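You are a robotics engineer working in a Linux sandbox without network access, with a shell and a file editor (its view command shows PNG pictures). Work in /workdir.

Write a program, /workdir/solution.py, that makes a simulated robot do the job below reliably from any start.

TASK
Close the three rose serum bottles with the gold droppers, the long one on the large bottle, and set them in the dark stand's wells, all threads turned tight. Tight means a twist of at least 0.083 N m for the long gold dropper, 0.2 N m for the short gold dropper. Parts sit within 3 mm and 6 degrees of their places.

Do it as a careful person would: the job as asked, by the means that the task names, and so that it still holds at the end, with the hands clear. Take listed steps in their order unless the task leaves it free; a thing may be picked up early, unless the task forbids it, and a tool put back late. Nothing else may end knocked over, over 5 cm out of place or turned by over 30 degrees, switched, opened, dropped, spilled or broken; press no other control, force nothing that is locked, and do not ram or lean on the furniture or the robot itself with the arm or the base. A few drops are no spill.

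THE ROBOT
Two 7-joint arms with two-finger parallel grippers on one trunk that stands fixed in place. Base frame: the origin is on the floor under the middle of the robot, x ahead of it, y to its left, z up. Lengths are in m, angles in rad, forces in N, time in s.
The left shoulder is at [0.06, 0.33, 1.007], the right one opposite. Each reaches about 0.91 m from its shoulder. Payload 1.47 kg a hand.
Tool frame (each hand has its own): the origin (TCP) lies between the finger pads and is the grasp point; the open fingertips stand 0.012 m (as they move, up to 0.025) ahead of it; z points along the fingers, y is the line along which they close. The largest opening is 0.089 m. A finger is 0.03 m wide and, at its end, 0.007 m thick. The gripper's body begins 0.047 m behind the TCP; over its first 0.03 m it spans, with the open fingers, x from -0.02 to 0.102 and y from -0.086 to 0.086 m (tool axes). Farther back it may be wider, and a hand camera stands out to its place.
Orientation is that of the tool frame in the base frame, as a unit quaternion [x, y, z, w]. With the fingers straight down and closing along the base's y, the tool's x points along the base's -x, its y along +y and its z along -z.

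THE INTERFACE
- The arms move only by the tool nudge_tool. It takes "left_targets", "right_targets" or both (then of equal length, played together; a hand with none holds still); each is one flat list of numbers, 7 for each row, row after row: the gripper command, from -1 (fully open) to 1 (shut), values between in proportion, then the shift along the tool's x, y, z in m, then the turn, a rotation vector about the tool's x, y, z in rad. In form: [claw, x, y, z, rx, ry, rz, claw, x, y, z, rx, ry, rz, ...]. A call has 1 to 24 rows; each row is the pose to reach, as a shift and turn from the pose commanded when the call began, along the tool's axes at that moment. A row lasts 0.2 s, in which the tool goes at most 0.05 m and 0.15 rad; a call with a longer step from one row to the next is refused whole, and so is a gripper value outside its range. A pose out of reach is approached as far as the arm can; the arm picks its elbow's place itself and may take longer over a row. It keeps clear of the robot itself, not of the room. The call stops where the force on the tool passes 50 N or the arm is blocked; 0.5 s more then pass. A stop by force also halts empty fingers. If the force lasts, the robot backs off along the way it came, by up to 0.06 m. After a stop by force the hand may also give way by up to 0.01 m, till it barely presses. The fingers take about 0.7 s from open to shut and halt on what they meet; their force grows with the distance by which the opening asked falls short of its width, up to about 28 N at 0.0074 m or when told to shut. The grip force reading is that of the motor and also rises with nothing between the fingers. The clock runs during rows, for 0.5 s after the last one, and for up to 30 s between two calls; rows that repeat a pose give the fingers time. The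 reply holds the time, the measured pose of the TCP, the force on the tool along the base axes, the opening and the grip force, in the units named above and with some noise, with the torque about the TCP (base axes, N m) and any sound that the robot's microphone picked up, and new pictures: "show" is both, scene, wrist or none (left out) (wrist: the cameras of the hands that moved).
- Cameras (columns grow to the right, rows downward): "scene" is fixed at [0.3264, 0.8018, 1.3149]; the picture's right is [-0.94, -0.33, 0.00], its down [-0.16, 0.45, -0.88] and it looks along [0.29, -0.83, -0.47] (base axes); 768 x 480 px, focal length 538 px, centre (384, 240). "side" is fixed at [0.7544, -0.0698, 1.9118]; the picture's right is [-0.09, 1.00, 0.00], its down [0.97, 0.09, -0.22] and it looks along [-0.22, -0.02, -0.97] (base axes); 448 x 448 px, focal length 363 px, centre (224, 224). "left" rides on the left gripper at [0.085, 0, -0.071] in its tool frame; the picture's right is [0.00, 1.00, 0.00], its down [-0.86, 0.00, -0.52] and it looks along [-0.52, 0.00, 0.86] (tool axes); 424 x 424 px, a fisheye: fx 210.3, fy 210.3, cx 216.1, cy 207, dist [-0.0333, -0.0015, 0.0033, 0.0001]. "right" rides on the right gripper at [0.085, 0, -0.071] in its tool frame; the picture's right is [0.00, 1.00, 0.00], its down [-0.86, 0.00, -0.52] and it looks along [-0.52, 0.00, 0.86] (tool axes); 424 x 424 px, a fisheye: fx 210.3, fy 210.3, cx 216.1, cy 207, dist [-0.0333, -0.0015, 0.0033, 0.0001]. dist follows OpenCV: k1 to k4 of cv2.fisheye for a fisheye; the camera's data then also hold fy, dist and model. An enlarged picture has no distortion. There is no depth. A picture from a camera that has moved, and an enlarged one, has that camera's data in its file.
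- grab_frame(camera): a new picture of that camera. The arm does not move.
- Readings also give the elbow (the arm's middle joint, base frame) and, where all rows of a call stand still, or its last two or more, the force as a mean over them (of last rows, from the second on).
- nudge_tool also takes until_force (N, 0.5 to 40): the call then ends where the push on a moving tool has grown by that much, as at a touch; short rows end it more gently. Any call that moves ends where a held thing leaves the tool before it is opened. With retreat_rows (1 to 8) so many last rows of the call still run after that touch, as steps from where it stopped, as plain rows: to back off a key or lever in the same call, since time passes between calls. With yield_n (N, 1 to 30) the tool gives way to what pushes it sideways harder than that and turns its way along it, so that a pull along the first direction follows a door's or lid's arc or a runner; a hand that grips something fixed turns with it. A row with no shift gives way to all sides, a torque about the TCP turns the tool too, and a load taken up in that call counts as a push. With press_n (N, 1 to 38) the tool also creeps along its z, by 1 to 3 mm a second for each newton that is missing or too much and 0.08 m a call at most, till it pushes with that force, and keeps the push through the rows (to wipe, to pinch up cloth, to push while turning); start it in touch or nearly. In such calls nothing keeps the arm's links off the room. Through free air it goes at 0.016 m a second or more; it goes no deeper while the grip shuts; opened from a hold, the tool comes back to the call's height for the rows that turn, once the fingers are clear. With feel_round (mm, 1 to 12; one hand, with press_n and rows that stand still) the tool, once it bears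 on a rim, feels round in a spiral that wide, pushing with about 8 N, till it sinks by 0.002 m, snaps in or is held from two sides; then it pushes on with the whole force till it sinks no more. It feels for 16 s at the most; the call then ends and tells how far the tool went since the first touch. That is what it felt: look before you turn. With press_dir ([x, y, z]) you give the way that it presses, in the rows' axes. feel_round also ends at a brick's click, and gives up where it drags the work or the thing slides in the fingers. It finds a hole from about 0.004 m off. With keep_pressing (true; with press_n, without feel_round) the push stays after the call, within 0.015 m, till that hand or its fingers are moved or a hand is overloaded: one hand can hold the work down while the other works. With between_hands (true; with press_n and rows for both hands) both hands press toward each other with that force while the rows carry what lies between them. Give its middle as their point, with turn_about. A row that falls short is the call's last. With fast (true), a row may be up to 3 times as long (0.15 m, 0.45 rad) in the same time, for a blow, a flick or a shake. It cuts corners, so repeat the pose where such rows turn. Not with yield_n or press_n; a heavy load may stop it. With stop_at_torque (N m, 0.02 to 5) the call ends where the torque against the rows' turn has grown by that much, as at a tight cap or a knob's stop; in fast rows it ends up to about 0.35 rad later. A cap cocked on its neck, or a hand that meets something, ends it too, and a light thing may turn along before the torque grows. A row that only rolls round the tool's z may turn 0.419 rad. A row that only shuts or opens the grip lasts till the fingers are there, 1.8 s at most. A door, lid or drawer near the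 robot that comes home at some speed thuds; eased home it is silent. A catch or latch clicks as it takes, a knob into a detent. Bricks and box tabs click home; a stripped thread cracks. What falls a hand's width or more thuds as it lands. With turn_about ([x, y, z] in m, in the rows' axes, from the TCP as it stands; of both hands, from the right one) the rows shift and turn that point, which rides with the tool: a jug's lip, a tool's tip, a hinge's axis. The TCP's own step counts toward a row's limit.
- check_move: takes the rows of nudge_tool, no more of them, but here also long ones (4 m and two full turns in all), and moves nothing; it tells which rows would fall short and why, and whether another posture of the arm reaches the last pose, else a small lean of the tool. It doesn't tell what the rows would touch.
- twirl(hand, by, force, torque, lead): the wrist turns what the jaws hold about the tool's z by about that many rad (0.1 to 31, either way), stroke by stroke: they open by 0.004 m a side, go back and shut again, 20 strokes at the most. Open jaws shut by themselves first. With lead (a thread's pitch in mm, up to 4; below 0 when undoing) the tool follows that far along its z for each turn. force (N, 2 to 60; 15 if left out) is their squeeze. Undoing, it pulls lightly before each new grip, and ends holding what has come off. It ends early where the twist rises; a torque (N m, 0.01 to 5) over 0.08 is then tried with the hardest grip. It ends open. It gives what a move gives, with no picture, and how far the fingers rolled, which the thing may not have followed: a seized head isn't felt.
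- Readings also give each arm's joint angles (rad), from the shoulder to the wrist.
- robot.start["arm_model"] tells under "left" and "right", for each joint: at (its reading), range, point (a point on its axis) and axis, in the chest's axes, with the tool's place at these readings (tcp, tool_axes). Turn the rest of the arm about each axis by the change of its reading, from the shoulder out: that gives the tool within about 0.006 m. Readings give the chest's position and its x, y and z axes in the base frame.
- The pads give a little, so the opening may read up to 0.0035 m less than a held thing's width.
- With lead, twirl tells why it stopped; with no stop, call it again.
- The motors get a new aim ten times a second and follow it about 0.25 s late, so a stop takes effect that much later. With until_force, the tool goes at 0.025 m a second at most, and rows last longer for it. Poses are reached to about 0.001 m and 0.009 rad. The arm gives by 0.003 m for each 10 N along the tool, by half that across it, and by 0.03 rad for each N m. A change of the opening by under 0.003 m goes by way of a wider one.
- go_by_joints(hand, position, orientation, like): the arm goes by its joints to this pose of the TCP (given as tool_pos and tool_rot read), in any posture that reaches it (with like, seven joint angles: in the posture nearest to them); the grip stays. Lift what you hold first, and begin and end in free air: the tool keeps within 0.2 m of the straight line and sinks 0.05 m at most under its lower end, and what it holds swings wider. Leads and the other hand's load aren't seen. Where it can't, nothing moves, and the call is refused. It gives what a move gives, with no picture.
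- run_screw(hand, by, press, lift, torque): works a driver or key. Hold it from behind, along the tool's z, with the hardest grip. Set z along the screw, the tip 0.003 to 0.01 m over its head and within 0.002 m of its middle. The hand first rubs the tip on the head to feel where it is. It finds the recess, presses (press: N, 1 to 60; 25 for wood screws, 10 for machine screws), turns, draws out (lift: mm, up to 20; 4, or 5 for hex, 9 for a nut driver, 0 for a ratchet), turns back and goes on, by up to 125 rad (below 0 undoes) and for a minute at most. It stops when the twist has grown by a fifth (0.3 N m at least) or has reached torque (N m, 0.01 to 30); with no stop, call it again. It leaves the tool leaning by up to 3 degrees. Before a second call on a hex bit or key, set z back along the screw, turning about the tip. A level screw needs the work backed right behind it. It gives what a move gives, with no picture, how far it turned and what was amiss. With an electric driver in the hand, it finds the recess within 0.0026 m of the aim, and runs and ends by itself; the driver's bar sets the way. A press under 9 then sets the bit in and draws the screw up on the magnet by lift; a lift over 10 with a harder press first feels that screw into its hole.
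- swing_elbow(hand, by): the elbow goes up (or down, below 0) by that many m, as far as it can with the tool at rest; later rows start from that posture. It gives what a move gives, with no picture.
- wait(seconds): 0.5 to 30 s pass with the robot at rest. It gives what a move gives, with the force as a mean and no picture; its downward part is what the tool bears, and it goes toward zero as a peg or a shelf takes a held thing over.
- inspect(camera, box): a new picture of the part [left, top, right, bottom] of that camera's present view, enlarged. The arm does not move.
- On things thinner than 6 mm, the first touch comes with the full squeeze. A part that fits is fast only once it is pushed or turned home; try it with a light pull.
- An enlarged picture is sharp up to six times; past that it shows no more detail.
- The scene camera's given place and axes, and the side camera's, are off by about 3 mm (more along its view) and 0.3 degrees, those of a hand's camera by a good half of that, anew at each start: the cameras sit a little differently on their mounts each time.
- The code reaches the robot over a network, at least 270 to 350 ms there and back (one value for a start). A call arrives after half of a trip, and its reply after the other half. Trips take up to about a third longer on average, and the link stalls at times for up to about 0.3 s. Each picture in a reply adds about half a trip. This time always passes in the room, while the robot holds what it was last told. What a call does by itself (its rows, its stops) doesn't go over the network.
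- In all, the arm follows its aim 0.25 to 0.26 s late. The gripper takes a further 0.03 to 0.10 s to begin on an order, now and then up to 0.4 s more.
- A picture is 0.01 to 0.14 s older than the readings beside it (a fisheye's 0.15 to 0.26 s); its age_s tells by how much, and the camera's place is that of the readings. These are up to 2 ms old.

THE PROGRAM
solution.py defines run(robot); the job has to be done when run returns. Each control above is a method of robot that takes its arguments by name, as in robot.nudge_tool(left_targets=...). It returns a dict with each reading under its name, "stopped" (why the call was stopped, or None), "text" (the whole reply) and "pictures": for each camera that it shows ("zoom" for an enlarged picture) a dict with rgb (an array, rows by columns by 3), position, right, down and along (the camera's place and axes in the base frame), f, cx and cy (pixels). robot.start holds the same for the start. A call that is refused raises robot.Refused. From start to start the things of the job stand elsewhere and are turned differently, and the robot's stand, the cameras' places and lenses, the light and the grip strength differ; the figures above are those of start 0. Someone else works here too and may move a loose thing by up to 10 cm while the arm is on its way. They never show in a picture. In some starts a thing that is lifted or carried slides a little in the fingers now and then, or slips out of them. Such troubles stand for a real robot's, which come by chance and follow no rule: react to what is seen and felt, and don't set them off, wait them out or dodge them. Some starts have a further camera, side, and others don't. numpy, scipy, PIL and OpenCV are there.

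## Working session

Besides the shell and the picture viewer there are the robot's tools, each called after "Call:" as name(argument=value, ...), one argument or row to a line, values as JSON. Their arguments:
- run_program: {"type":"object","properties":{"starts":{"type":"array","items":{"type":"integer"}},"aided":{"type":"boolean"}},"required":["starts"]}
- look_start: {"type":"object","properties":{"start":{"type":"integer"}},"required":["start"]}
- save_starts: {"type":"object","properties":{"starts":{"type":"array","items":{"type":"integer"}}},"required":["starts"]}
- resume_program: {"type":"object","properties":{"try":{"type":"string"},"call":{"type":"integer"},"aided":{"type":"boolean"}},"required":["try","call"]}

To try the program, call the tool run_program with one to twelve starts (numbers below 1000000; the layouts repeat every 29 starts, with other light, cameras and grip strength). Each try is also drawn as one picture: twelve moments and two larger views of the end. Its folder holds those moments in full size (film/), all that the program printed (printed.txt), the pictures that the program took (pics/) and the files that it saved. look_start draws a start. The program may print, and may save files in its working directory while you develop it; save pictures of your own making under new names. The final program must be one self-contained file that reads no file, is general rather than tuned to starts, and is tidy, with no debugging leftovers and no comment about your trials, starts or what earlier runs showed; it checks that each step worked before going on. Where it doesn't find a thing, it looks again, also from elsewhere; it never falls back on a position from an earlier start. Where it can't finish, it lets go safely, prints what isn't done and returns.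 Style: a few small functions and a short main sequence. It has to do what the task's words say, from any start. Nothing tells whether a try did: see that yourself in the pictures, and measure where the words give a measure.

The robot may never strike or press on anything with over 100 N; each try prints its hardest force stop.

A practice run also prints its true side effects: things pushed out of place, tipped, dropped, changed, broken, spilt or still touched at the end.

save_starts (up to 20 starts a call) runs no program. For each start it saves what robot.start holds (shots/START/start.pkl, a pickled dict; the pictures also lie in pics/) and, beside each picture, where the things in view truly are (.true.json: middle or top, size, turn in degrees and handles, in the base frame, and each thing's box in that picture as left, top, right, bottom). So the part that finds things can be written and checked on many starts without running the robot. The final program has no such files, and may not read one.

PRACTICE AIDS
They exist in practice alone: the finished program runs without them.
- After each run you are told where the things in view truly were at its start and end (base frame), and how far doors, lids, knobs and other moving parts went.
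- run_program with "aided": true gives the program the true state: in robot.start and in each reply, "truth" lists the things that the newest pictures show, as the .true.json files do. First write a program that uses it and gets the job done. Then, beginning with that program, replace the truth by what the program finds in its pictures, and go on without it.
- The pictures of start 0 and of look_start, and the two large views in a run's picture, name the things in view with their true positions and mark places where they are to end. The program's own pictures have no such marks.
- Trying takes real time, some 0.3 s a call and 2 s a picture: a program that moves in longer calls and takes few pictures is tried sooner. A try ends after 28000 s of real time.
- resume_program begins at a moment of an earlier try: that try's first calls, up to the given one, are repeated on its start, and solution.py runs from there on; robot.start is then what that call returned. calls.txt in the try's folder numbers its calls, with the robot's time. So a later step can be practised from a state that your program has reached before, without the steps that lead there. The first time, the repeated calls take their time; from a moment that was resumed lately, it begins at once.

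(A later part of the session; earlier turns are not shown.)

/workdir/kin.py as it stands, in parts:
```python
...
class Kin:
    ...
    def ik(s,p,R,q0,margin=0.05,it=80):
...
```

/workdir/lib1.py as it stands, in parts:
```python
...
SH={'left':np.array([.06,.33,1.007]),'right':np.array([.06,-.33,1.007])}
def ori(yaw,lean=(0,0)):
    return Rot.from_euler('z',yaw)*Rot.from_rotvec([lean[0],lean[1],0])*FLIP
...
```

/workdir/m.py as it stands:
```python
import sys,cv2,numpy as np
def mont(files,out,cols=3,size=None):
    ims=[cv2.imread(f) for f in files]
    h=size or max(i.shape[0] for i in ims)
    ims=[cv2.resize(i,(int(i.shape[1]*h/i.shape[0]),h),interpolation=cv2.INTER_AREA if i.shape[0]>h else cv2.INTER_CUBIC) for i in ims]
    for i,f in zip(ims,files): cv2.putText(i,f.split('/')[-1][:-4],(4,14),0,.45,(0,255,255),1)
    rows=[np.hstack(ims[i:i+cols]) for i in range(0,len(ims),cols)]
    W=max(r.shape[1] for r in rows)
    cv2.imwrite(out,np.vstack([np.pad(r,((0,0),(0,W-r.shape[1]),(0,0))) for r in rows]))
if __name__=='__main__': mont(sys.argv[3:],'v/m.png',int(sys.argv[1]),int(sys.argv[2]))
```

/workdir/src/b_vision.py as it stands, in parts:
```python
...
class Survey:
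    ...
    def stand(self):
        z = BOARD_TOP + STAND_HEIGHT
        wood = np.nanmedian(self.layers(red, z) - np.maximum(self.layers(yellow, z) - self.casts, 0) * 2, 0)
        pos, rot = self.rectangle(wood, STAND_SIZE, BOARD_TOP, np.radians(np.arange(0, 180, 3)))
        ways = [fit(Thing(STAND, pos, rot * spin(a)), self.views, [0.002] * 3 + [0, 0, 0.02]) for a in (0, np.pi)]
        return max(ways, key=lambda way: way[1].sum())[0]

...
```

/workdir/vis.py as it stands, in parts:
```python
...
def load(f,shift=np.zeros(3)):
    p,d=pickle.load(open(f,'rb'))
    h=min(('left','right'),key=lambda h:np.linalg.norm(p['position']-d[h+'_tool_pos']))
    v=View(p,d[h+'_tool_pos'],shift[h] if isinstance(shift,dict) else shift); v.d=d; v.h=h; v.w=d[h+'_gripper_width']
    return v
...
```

View /workdir/runs/005_start1/film.png

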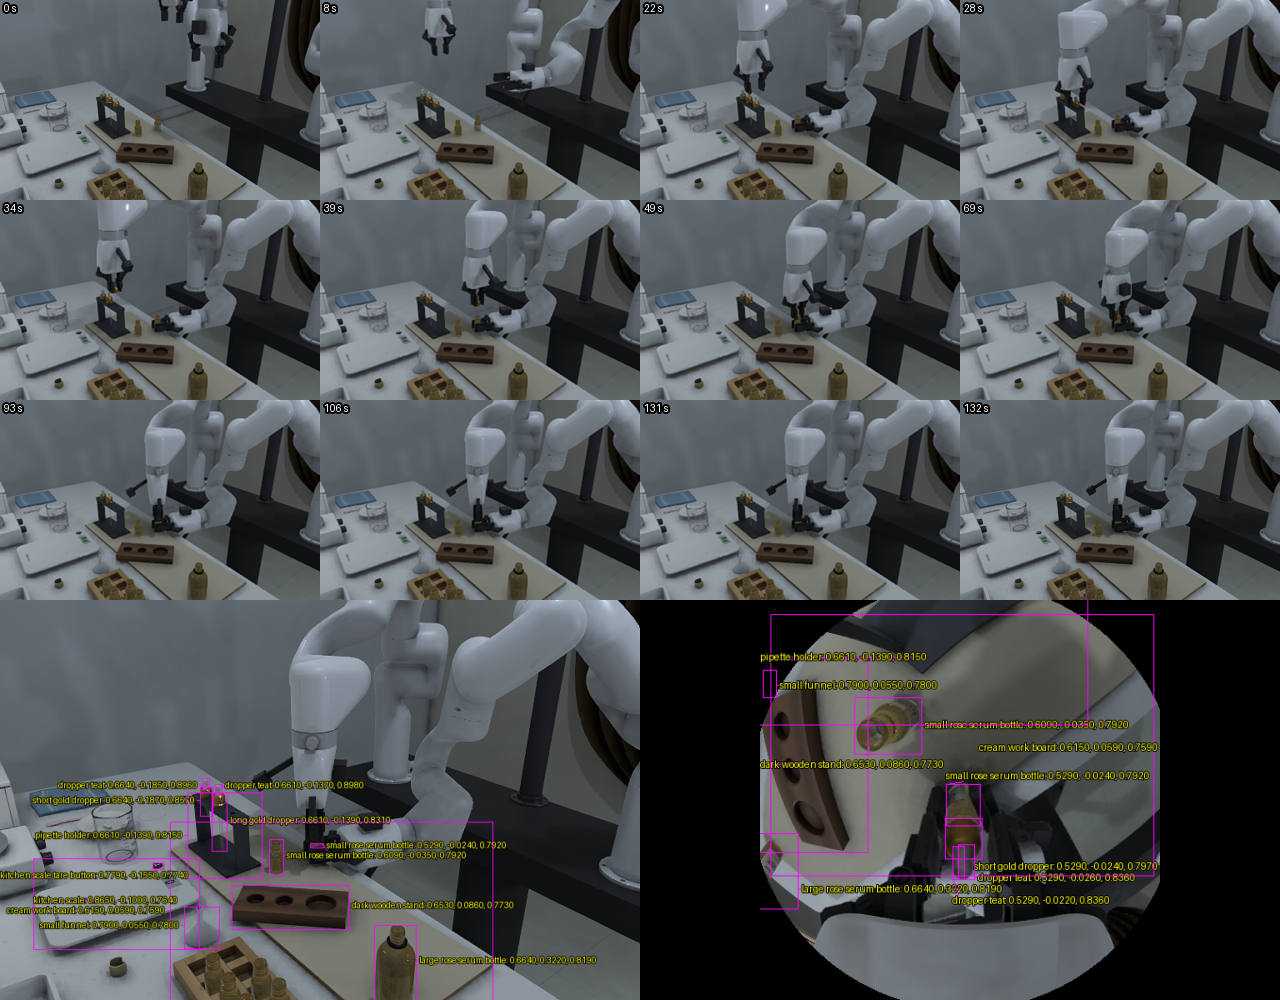

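```bash
cd /workdir && cat > t.py <<'E'
import pickle,json,glob,numpy as np
from kin import *
from lib1 import ori,SH
np.set_printoptions(precision=2,suppress=True,linewidth=170)
d=pickle.load(open('shots/0/start.pkl','rb'))
print(d['arm_model']['left']['range']); print(d['arm_model']['right']['range']); print(d['text'][-400:])
for s in (0,1,8,15,23,28):
    seen={}
    for f in glob.glob(f'shots/{s}/pics/*.true.json'):
        for t in json.load(open(f))['things']: seen[(t['name'],tuple(t.get('centre',t.get('top',[]))))]=t
    print(s,[(t['name'][:14],[int(1000*x) for x in t['centre'][:2]],int(1000*t['foot_top_z'][1])) for k,t in sorted(seen.items()) if 'centre' in t and 'foot_top_z' in t and t['centre'][0]<.97 and not any(n in t['name'] for n in('rose','gold','teat','spare'))])
K=Kin(d,'left')
for x in (.43,.5,.6):
  for y in (-.25,-.1,.1,.25):
    o=''
    for yaw in (-.4,0):
      for back in (0,.08):
        u=np.array([np.cos(yaw),np.sin(yaw),0])
        q=K.ik(np.array([x,y,.785])-back*u,ori(yaw,(0,-np.pi/2+.17)),[0.8,0.6,0.1,2.3,-2.6,1.5,-0.1])
        o+=' '+(str(q.round(1)) if q is not None else 'none')
    print(x,y,o)
E
python t.py
```

```text
[[-3.05433, 3.05433], [-2.02458, 2.05949], [-3.05433, 3.05433], [-0.05236, 3.15905], [-3.05433, 3.05433], [-1.65806, 3.10669], [-3.05433, 3.05433]]
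[[-3.05433, 3.05433], [-2.02458, 2.05949], [-3.05433, 3.05433], [-0.05236, 3.15905], [-3.05433, 3.05433], [-1.65806, 3.10669], [-3.05433, 3.05433]]
55, -0.5634, 1.0517]
right_tool_rot: [0.0, 1.0, 0.0, 0.0]
right_contact_force: [0.4, -0.9, 0.0]
right_wrist_torque: [-0.01, 0.0, -0.02]
right_gripper_width: 0.0887
right_gripper_force: 0.1
right_joint angles: [-0.815, -0.271, 0.168, 2.073, 0.045, 1.335, 2.478]
right_elbow: [0.045, -0.3012, 1.3045]
chest position: [0.0001, -0.0, 1.007]
chest axes: [[1.0, 0.0, 0.0], [0.0, 1.0, 0.0], [0.0, 0.0, 1.0]]
0 [('dark wooden st', [682, 311], 783)]
1 [('cream work boa', [615, 59], 763), ('dark wooden st', [653, 86], 783), ('pipette holder', [661, -139], 867), ('small funnel', [790, 55], 806)]
8 [('dark wooden st', [609, 169], 783)]
15 [('dark wooden st', [668, -28], 783)]
23 [('cream work boa', [570, 72], 763), ('dark wooden st', [571, 121], 783), ('pipette holder', [607, -127], 867)]
28 [('cream work boa', [535, 190], 763), ('dark wooden st', [585, 185], 783), ('pipette holder', [571, -10], 867)]
0.43 -0.25  [ 1.   0.9  0.3  1.8 -2.3  1.2 -0.5] [ 1.   0.8  0.4  2.  -2.2  1.4 -0.5] [ 1.1  1.1  0.4  1.5 -1.9  1.5 -0.7] [ 1.2  1.1  0.4  1.5 -1.8  1.6 -0.7]
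0.43 -0.1  [ 0.9  0.6  0.2  2.3 -2.4  1.3 -0.2] [ 1.   0.6  0.3  2.5 -2.3  1.5 -0.2] [ 0.9  0.8  0.3  2.1 -2.   1.5 -0.4] [ 1.   0.8  0.4  2.1 -1.8  1.6 -0.4]
0.43 0.1  [ 0.7  0.4  0.   2.8 -2.8  1.5  0. ] [ 0.8  0.4  0.1  3.  -2.6  1.7  0.1] [ 0.8  0.5  0.2  2.6 -2.2  1.5 -0.1] [ 0.9  0.5  0.4  2.7 -1.9  1.6 -0. ]
0.43 0.25  [ 1.2  0.8 -0.7  3.  -3.   1.8  0.6] none [ 0.6  0.4 -0.   2.9 -2.6  1.6  0.1] [ 0.8  0.5  0.2  3.1 -2.2  1.7  0.3]
0.5 -0.25  [ 0.9  0.9  0.2  1.6 -2.4  1.1 -0.5] [ 1.   0.8  0.3  1.9 -2.3  1.2 -0.5] [ 1.   1.1  0.3  1.3 -2.   1.4 -0.8] [ 1.1  1.1  0.4  1.5 -1.9  1.5 -0.7]
0.5 -0.1  [ 0.8  0.7  0.1  2.2 -2.6  1.2 -0.2] [ 0.9  0.6  0.2  2.4 -2.5  1.3 -0.2] [ 0.9  0.8  0.3  2.  -2.1  1.4 -0.4] [ 0.9  0.8  0.3  2.1 -1.9  1.5 -0.4]
0.5 0.1  [ 0.7  0.5 -0.1  2.6 -3.   1.4  0. ] [ 0.7  0.4 -0.1  2.9 -2.9  1.6  0.1] [ 0.7  0.5  0.1  2.5 -2.3  1.4 -0.1] [ 0.8  0.5  0.2  2.7 -2.1  1.5 -0.1]
0.5 0.25  [ 1.3  1.  -0.9  2.8 -3.   1.6  0.8] [ 1.2  0.9 -0.8  3.  -3.   1.9  0.7] [ 0.5  0.5 -0.1  2.8 -2.7  1.4  0.1] [ 0.6  0.4 -0.   3.  -2.5  1.6  0.2]
0.6 -0.25  [ 0.8  1.1  0.2  1.3 -2.5  0.9 -0.6] [ 0.9  0.9  0.2  1.7 -2.4  1.1 -0.5] [ 0.9  1.3  0.3  1.  -2.   1.2 -0.9] [ 1.   1.2  0.3  1.3 -2.   1.3 -0.8]
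0.6 -0.1  [ 0.7  0.8  0.1  1.9 -2.7  1.  -0.2] [ 0.8  0.7  0.1  2.2 -2.7  1.2 -0.2] [ 0.8  0.9  0.2  1.7 -2.2  1.2 -0.5] [ 0.8  0.8  0.2  1.9 -2.1  1.3 -0.5]
0.6 0.1  none none [ 0.6  0.6  0.   2.2 -2.5  1.2 -0.2] [ 0.7  0.5  0.1  2.5 -2.4  1.3 -0.1]
0.6 0.25  [ 1.3  1.3 -1.   2.5 -3.   1.5  1. ] [ 1.3  1.2 -1.   2.7 -3.   1.7  0.9] [ 0.5  0.6 -0.2  2.5 -2.8  1.2  0.1] [ 0.5  0.5 -0.2  2.7 -2.8  1.4  0.1]
```

```bash
cd /workdir && cat > t.py <<'E'
import pickle,json,glob,numpy as np
for s in (0,8,15,23):
    seen={}
    for f in glob.glob(f'runs/006_start{s}/*.pkl'):
        p,d=pickle.load(open(f,'rb')); T=d['truth']; T=T['things'] if isinstance(T,dict) else T
        for t in T: seen[(t['name'],tuple(t.get('centre',t.get('top',[]))))]=t
    print(s,[(t['name'][:18],[int(1000*x) for x in t['centre'][:2]],int(1000*t['foot_top_z'][1])) for k,t in sorted(seen.items()) if 'centre' in t and 'foot_top_z' in t and not any(n in t['name'] for n in('teat',))])
print(T[0]); print(p.keys(), d.keys())
E
python t.py; python m.py 3 424 runs/006_start8/ov_*.png
```

```text
0 [('bottle rack', [855, 200], 777), ('cream work board', [678, 33], 763), ('dark wooden stand', [682, 311], 783), ('empty spare bottle', [834, 221], 819), ('empty spare bottle', [834, 262], 819), ('empty spare bottle', [876, 179], 819), ('kitchen scale', [915, -100], 773), ('lab beaker', [865, -265], 850), ('labelled stock bot', [865, 438], 874), ('large rose serum b', [581, 7], 875), ('long gold dropper', [710, -167], 887), ('pipette holder', [710, -167], 867), ('short gold dropper', [709, -215], 885), ('short gold dropper', [711, -119], 885), ('small funnel', [840, 55], 806), ('small rose serum b', [546, 225], 813), ('small rose serum b', [594, 199], 821), ('spare dropper', [838, 327], 779), ('spare dropper', [838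, 368], 779)]
8 [('bottle rack', [855, 300], 777), ('cream work board', [657, 96], 763), ('dark wooden stand', [609, 169], 783), ('empty spare bottle', [834, 321], 819), ('empty spare bottle', [834, 362], 819), ('empty spare bottle', [876, 279], 819), ('empty spare bottle', [876, 321], 819), ('empty spare bottle', [876, 362], 819), ('kitchen scale', [915, 0], 773), ('lab beaker', [865, -165], 850), ('labelled stock bot', [865, 538], 874), ('large rose serum b', [563, 323], 875), ('long gold dropper', [693, -104], 887), ('pipette holder', [693, -104], 867), ('short gold dropper', [692, -56], 885), ('short gold dropper', [693, -152], 885), ('small funnel', [840, 155], 806), ('small rose serum b', [618, -63], 821), ('small rose serum b', [785, 222], 802), ('spare dropper', [838, 427], 779), ('spare dropper', [838, 468], 779), ('trinket dish', [855, -290], 779), ('white stir bar', [855, -290], 770)]
15 [('bottle rack', [855, 100], 777), ('cream work board', [665, -50], 763), ('dark wooden stand', [668, -28], 783), ('empty spare bottle', [834, 121], 819), ('empty spare bottle', [834, 162], 819), ('empty spare bottle', [876, 79], 819), ('empty spare bottle', [876, 121], 819), ('empty spare bottle', [876, 162], 819), ('lab beaker', [865, -365], 850), ('labelled stock bot', [865, 338], 874), ('large labelled ser', [865, 338], 867), ('large rose serum b', [679, 64], 875), ('long gold dropper', [700, -250], 887), ('pipette holder', [700, -250], 867), ('short gold dropper', [700, -298], 885), ('short gold dropper', [700, -202], 885), ('small funnel', [840, -45], 806), ('small rose serum b', [622, 207], 821), ('small rose serum b', [781, 178], 813), ('spare dropper', [838, 227], 779), ('spare dropper', [838, 268], 779), ('toner dropper', [920, 270], 874)]
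23 [('bottle rack', [755, 250], 777), ('cream work board', [570, 72], 763), ('dark wooden stand', [571, 121], 783), ('empty spare bottle', [734, 271], 819), ('empty spare bottle', [735, 312], 819), ('empty spare bottle', [776, 229], 819), ('empty spare bottle', [776, 271], 819), ('empty spare bottle', [776, 312], 819), ('kitchen scale', [815, -50], 773), ('lab beaker', [765, -215], 850), ('labelled stock bot', [765, 488], 874), ('large rose serum b', [546, 327], 875), ('long gold dropper', [607, -127], 887), ('pipette holder', [607, -127], 867), ('short gold dropper', [606, -79], 885), ('short gold dropper', [607, -175], 885), ('small funnel', [740, 105], 806), ('small rose serum b', [641, 342], 821), ('small rose serum b', [694, 283], 808), ('spare dropper', [738, 377], 779), ('spare dropper', [738, 418], 779), ('trinket dish', [755, -340], 779)]
{'name': 'dark wooden stand', 'centre': [0.571, 0.121, 0.773], 'size': [0.17, 0.072, 0.02], 'yaw': 144.0, 'tilt': 0, 'foot_top_z': [0.763, 0.783]}
dict_keys(['position', 'right', 'down', 'along', 'f', 'cx', 'cy', 'age_s', 'rgb']) dict_keys(['stopped', 'text', 'time_s', 'left_tool_pos', 'left_tool_rot', 'left_contact_force', 'left_wrist_torque', 'left_gripper_width', 'left_gripper_force', 'left_joint angles', 'left_elbow', 'right_tool_pos', 'right_tool_rot', 'right_contact_force', 'right_wrist_torque', 'right_gripper_width', 'right_gripper_force', 'right_joint angles', 'right_elbow', 'chest position', 'chest axes', 'truth', 'arm_model', "right joints allow a turn about the tool's z of", "left joints allow a turn about the tool's z of", 'taken', 'left_mean force', 'right_mean force', '3.54 times; it has an f, cx and cy of its own', '3.57 times; it has an f, cx and cy of its own'])
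```

View /workdir/v/m.png

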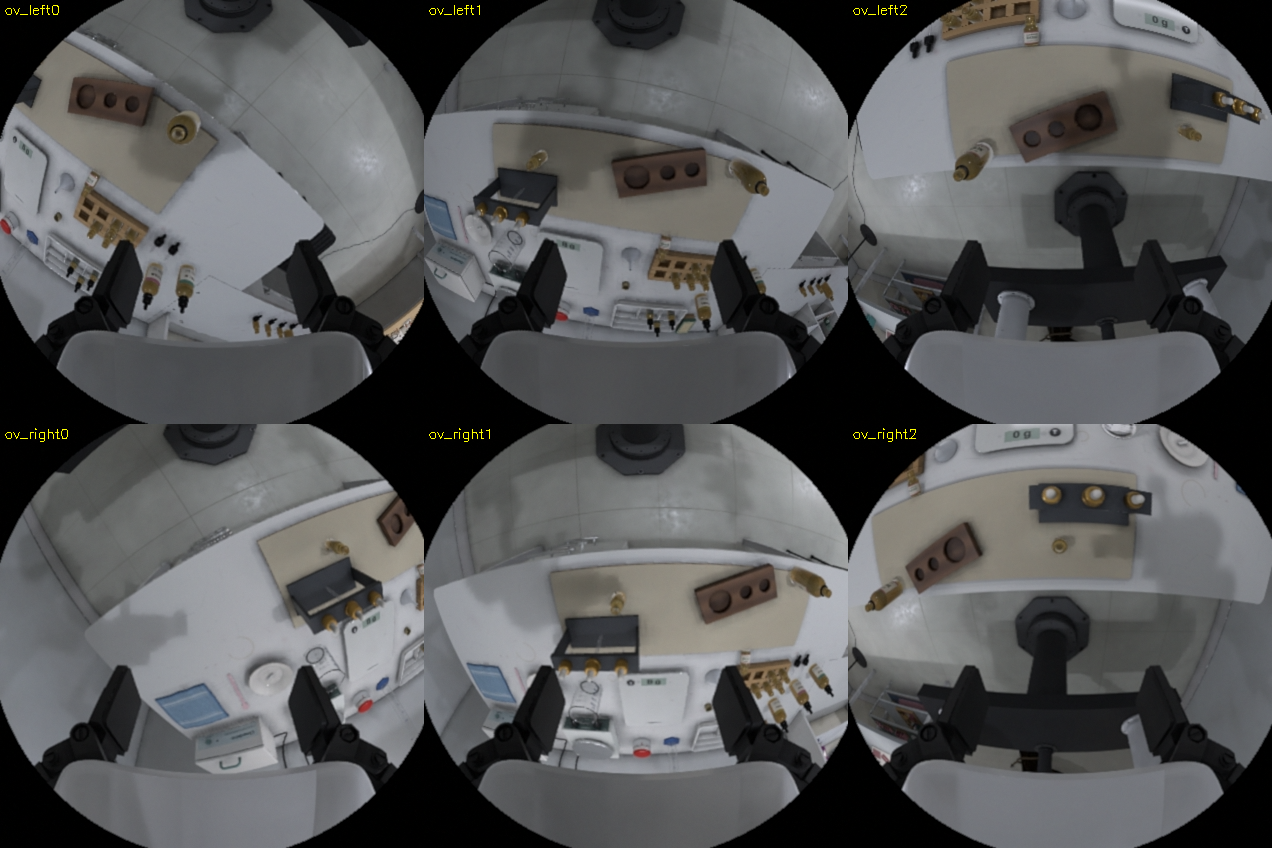

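```bash
cd /workdir && python - <<'E'
import pickle,numpy as np
np.set_printoptions(precision=2,suppress=True,linewidth=170)
for s in range(0,29,2):
    d=pickle.load(open(f'shots/{s}/start.pkl','rb'))
    print(s,d['chest position'],d['left_tool_pos'],d['right_tool_pos'],np.array(d['left_joint angles'])[6],np.array(d['right_joint angles'])[6],{k:(round(v['f'],1),round(v['cx'],1),round(v['cy'],1),v['rgb'].shape[0]) for k,v in d['pictures'].items() if k in('left',)})
E
mkdir -p old && cp -r src old/src0
cat > src/a_head.py <<'E'
"""Close the three serum bottles with their gold droppers and set them in the stand.

Each bottle is brought to the front edge of the work board.  There the left hand
holds it from the side while the right hand puts the dropper in and screws it
tight.  When all three are closed they go into the wells.  Everything is found
with the hand cameras, by fitting the outlines of the known parts to pictures.
"""
import warnings
from dataclasses import dataclass, field, replace

import cv2
import numpy as np
from scipy.ndimage import gaussian_filter, maximum_filter
from scipy.spatial.transform import Rotation as Rot

UP = np.array([0.0, 0.0, 1.0])
TABLE_TOP, BOARD_TOP = 0.755, 0.763
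TRAVEL_Z = 0.955                      # an empty hand passes over everything at this height
RACK_SLOTS = (-0.048, 0.0, 0.048)
WELL_FLOOR = 0.007
THREAD_PITCH = 3.3                    # mm


class Trouble(Exception):
    """A step did not work out as it should."""


# ---------------------------------------------------------------- places and parts

def spin(angle):
    return Rot.from_rotvec(angle * UP)


def tip(angle):
    return Rot.from_rotvec([0, angle, 0])


def flat_distance(a, b):
    return np.linalg.norm((np.asarray(a) - b)[..., :2], axis=-1)


@dataclass(eq=False)
class Pose:
    pos: np.ndarray
    rot: Rot = field(default_factory=Rot.identity)

    @property
    def axis(self):
        return self.rot.apply(UP)

    @property
    def tilt(self):
        return np.arccos(np.clip(self.axis[2], -1, 1))

    def at(self, height):
        return self.pos + height * self.axis

    def world(self, points):
        return np.asarray(points) @ self.rot.as_matrix().T + self.pos

    def local(self, points):
        return (points - self.pos) @ self.rot.as_matrix()

    def shifted(self, shift):
        return replace(self, pos=self.pos + shift)

    def at_level(self, z):
        return self.shifted((z - self.pos[2]) * UP)


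def lathe(*profile, corners=40):
    """Corners of a convex turned part from (radius, height) pairs in mm."""
    a = np.linspace(0, 2 * np.pi, corners, endpoint=False)
    return np.vstack([np.c_[r * np.cos(a), r * np.sin(a), np.full(corners, h)] for r, h in profile]) / 1000


def block(xs, ys, zs):
    """Points on a grid, given in mm."""
    return np.array([(x, y, z) for x in xs for y in ys for z in zs]) / 1000


def span(low, high, gap=9):
    return np.linspace(low, high, int(np.ceil((high - low) / gap)) + 1)


def rod(radius, low, high):
    return lathe(*[(radius, h) for h in span(low, high)], corners=12)


def box(length, width, height):
    return block(span(-length / 2, length / 2), span(-width / 2, width / 2), span(0, height, 15))


@dataclass(eq=False)
class Kind:
    """A kind of part.  Heights count from its foot or, for a dropper, from the lower rim of its collar."""
    name: str
    room: np.ndarray                  # points that fill the room it takes up
    parts: list = ()                  # convex pieces that make up its coloured outline
    radius: float = 0.0
    grip_from: float = 0.0            # from above, the fingertips go down to here
    grip_width: float = 0.0
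    waist: float = 0.0                # where it is gripped from the side
    label_top: float = -1.0           # under this a label may hide the colour
    seat: float = 0.0                 # height of the collar on a bottle when it is screwed home
    twist: float = 0.0                # tightening torque, with a margin over what is asked

    @property
    def bottom(self):
        return self.room[:, 2].min()

    @property
    def top(self):
        return self.room[:, 2].max()

    @property
    def size(self):
        return np.ptp(self.room[:, :2], axis=0)


SMALL = Kind("small bottle", np.vstack([rod(12.5, 0, 36), rod(9, 42, 58)]),
             [lathe((11, 0), (12.4, 2), (12.4, 32), (11.3, 35.5), (8.5, 38.5)),
              lathe((9.6, 39.5), (9.6, 42.5)), lathe((8.3, 38), (8.6, 54), (7.9, 58))],
             radius=0.0125, grip_from=0.044, grip_width=0.017, waist=0.022, label_top=0.03, seat=0.0445)
LARGE = Kind("large bottle", np.vstack([rod(22, 0, 84), rod(11, 92, 112)]),
             [lathe((20, 0), (22, 2), (22, 72), (20.5, 80), (16, 88), (11, 92)),
              lathe((12, 92), (12, 96)), lathe((8.3, 92), (8.6, 108), (7.9, 112))],
             radius=0.022, grip_from=0.098, grip_width=0.017, waist=0.042, label_top=0.06, seat=0.097)
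SHORT = Kind("short dropper", np.vstack([rod(3, -38, 0), rod(11, 0, 18), rod(5, 18, 38)]),
             [lathe((10.6, 0.5), (10.6, 14), (9.7, 17.7))],
             radius=0.011, grip_from=0.004, grip_width=0.0213, waist=0.009, twist=0.26)
LONG = Kind("long dropper", np.vstack([rod(3, -92, 0), rod(13, 0, 20), rod(5, 20, 40)]),
            [lathe((12.9, 1), (12.9, 5)), lathe((10.6, 0.5), (10.7, 17), (10.2, 19.8))],
            radius=0.013, grip_from=0.0065, grip_width=0.0215, waist=0.010, twist=0.14)
STAND = Kind("stand", box(170, 72, 20), [block((-84.7, 84.7), (-35.9, 35.9), (14, 20))])
RACK = Kind("dropper rack", box(152, 72, 104))
CRATE = Kind("crate", np.vstack([box(185, 110, 22), box(150, 66, 64)]))
BOARD = Kind("work board", block((-290, 290), (-100, 100), (0,)))


def capped(bottle, dropper):
    """The kind that a bottle becomes with its dropper on."""
    seat = bottle.seat
    return replace(bottle, room=np.vstack([bottle.room, dropper.room + seat * UP]),
                   parts=bottle.parts[:2] + [part + seat * UP for part in dropper.parts],
                   grip_from=seat + dropper.grip_from, grip_width=dropper.grip_width)


CAPPED = {SMALL: capped(SMALL, SHORT), LARGE: capped(LARGE, LONG)}
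DROPPER_FOR = {SMALL: SHORT, LARGE: LONG}
WELLS = ((0.012, SMALL, 13.2), (0.057, SMALL, 13.2), (-0.045, LARGE, 23.0))


@dataclass(eq=False)
class Thing(Pose):
    kind: Kind = None
    tight: bool = False

    @property
    def bare(self):
        """Its kind without a dropper."""
        return next((bottle for bottle, kind in CAPPED.items() if kind is self.kind), self.kind)

    @property
    def lying(self):
        return self.tilt > 0.5

    def put(self, pos, axis=UP):
        """Note a new place; a thing that is not upright gets its own -x side up."""
        self.pos = np.array(pos, float)
        self.rot = spin(np.arctan2(axis[1], axis[0])) * tip(np.arccos(np.clip(axis[2], -1, 1)))
E
```

```text
0 [0.0001, -0.0, 1.007] [0.4, 0.2327, 1.0661] [0.3855, -0.5634, 1.0517] -2.356 2.478 {'left': (210.3, 216.1, 207.0, 424)}
2 [0.0001, 0.0001, 1.007] [0.4837, 0.6251, 1.0413] [0.4242, -0.2703, 1.0655] 2.478 -2.388 {'left': (210.3, 216.1, 207.0, 424)}
4 [0.0, -0.0002, 1.007] [0.4483, 0.1148, 1.0459] [0.315, -0.6388, 1.1003] -2.639 2.272 {'left': (210.3, 216.1, 207.0, 424)}
6 [0.0, 0.0001, 1.007] [0.4028, 0.3138, 1.0812] [0.3978, -0.5452, 1.0979] -2.466 2.508 {'left': (210.3, 216.1, 207.0, 424)}
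8 [0.0, 0.0, 1.007] [0.3509, 0.6054, 1.0994] [0.3508, -0.174, 1.1269] 2.351 -2.407 {'left': (210.3, 216.1, 207.0, 424)}
10 [0.0001, -0.0, 1.0072] [0.4184, 0.1978, 1.0798] [0.4019, -0.2293, 1.0327] -2.709 -2.409 {'left': (210.3, 216.1, 207.0, 424)}
12 [0.0, -0.0001, 1.0069] [0.4474, 0.6711, 1.0125] [0.412, -0.211, 1.0935] 2.405 -2.438 {'left': (210.3, 216.1, 207.0, 424)}
14 [-0.0, -0.0, 1.0071] [0.4294, 0.1723, 1.0776] [0.3417, -0.6146, 1.0816] -2.681 2.318 {'left': (210.3, 216.1, 207.0, 424)}
16 [-0.0, -0.0001, 1.0069] [0.3738, 0.1169, 1.08] [0.3531, -0.603, 1.0386] -2.402 2.393 {'left': (210.3, 216.1, 207.0, 424)}
18 [0.0001, 0.0001, 1.0067] [0.3534, 0.6025, 1.1412] [0.4142, -0.2064, 1.0616] 2.4 -2.423 {'left': (210.3, 216.1, 207.0, 424)}
20 [0.0001, 0.0001, 1.007] [0.3859, 0.2549, 1.068] [0.3866, -0.562, 1.07] -2.337 2.457 {'left': (210.3, 216.1, 207.0, 424)}
22 [-0.0002, 0.0001, 1.007] [0.4553, 0.0842, 1.0397] [0.4144, -0.2712, 1.0896] -2.588 -2.381 {'left': (210.3, 216.1, 207.0, 424)}
24 [-0.0, -0.0, 1.007] [0.3767, 0.1064, 1.1378] [0.4055, -0.2234, 1.0533] -2.513 -2.419 {'left': (210.3, 216.1, 207.0, 424)}
26 [-0.0001, 0.0001, 1.007] [0.3752, 0.1117, 1.0796] [0.4694, -0.3551, 1.0472] -2.459 2.831 {'left': (210.3, 216.1, 207.0, 424)}
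28 [-0.0, -0.0001, 1.0071] [0.349, 0.3038, 1.1299] [0.3862, -0.065, 1.1167] -2.594 -2.466 {'left': (210.3, 216.1, 207.0, 424)}
```

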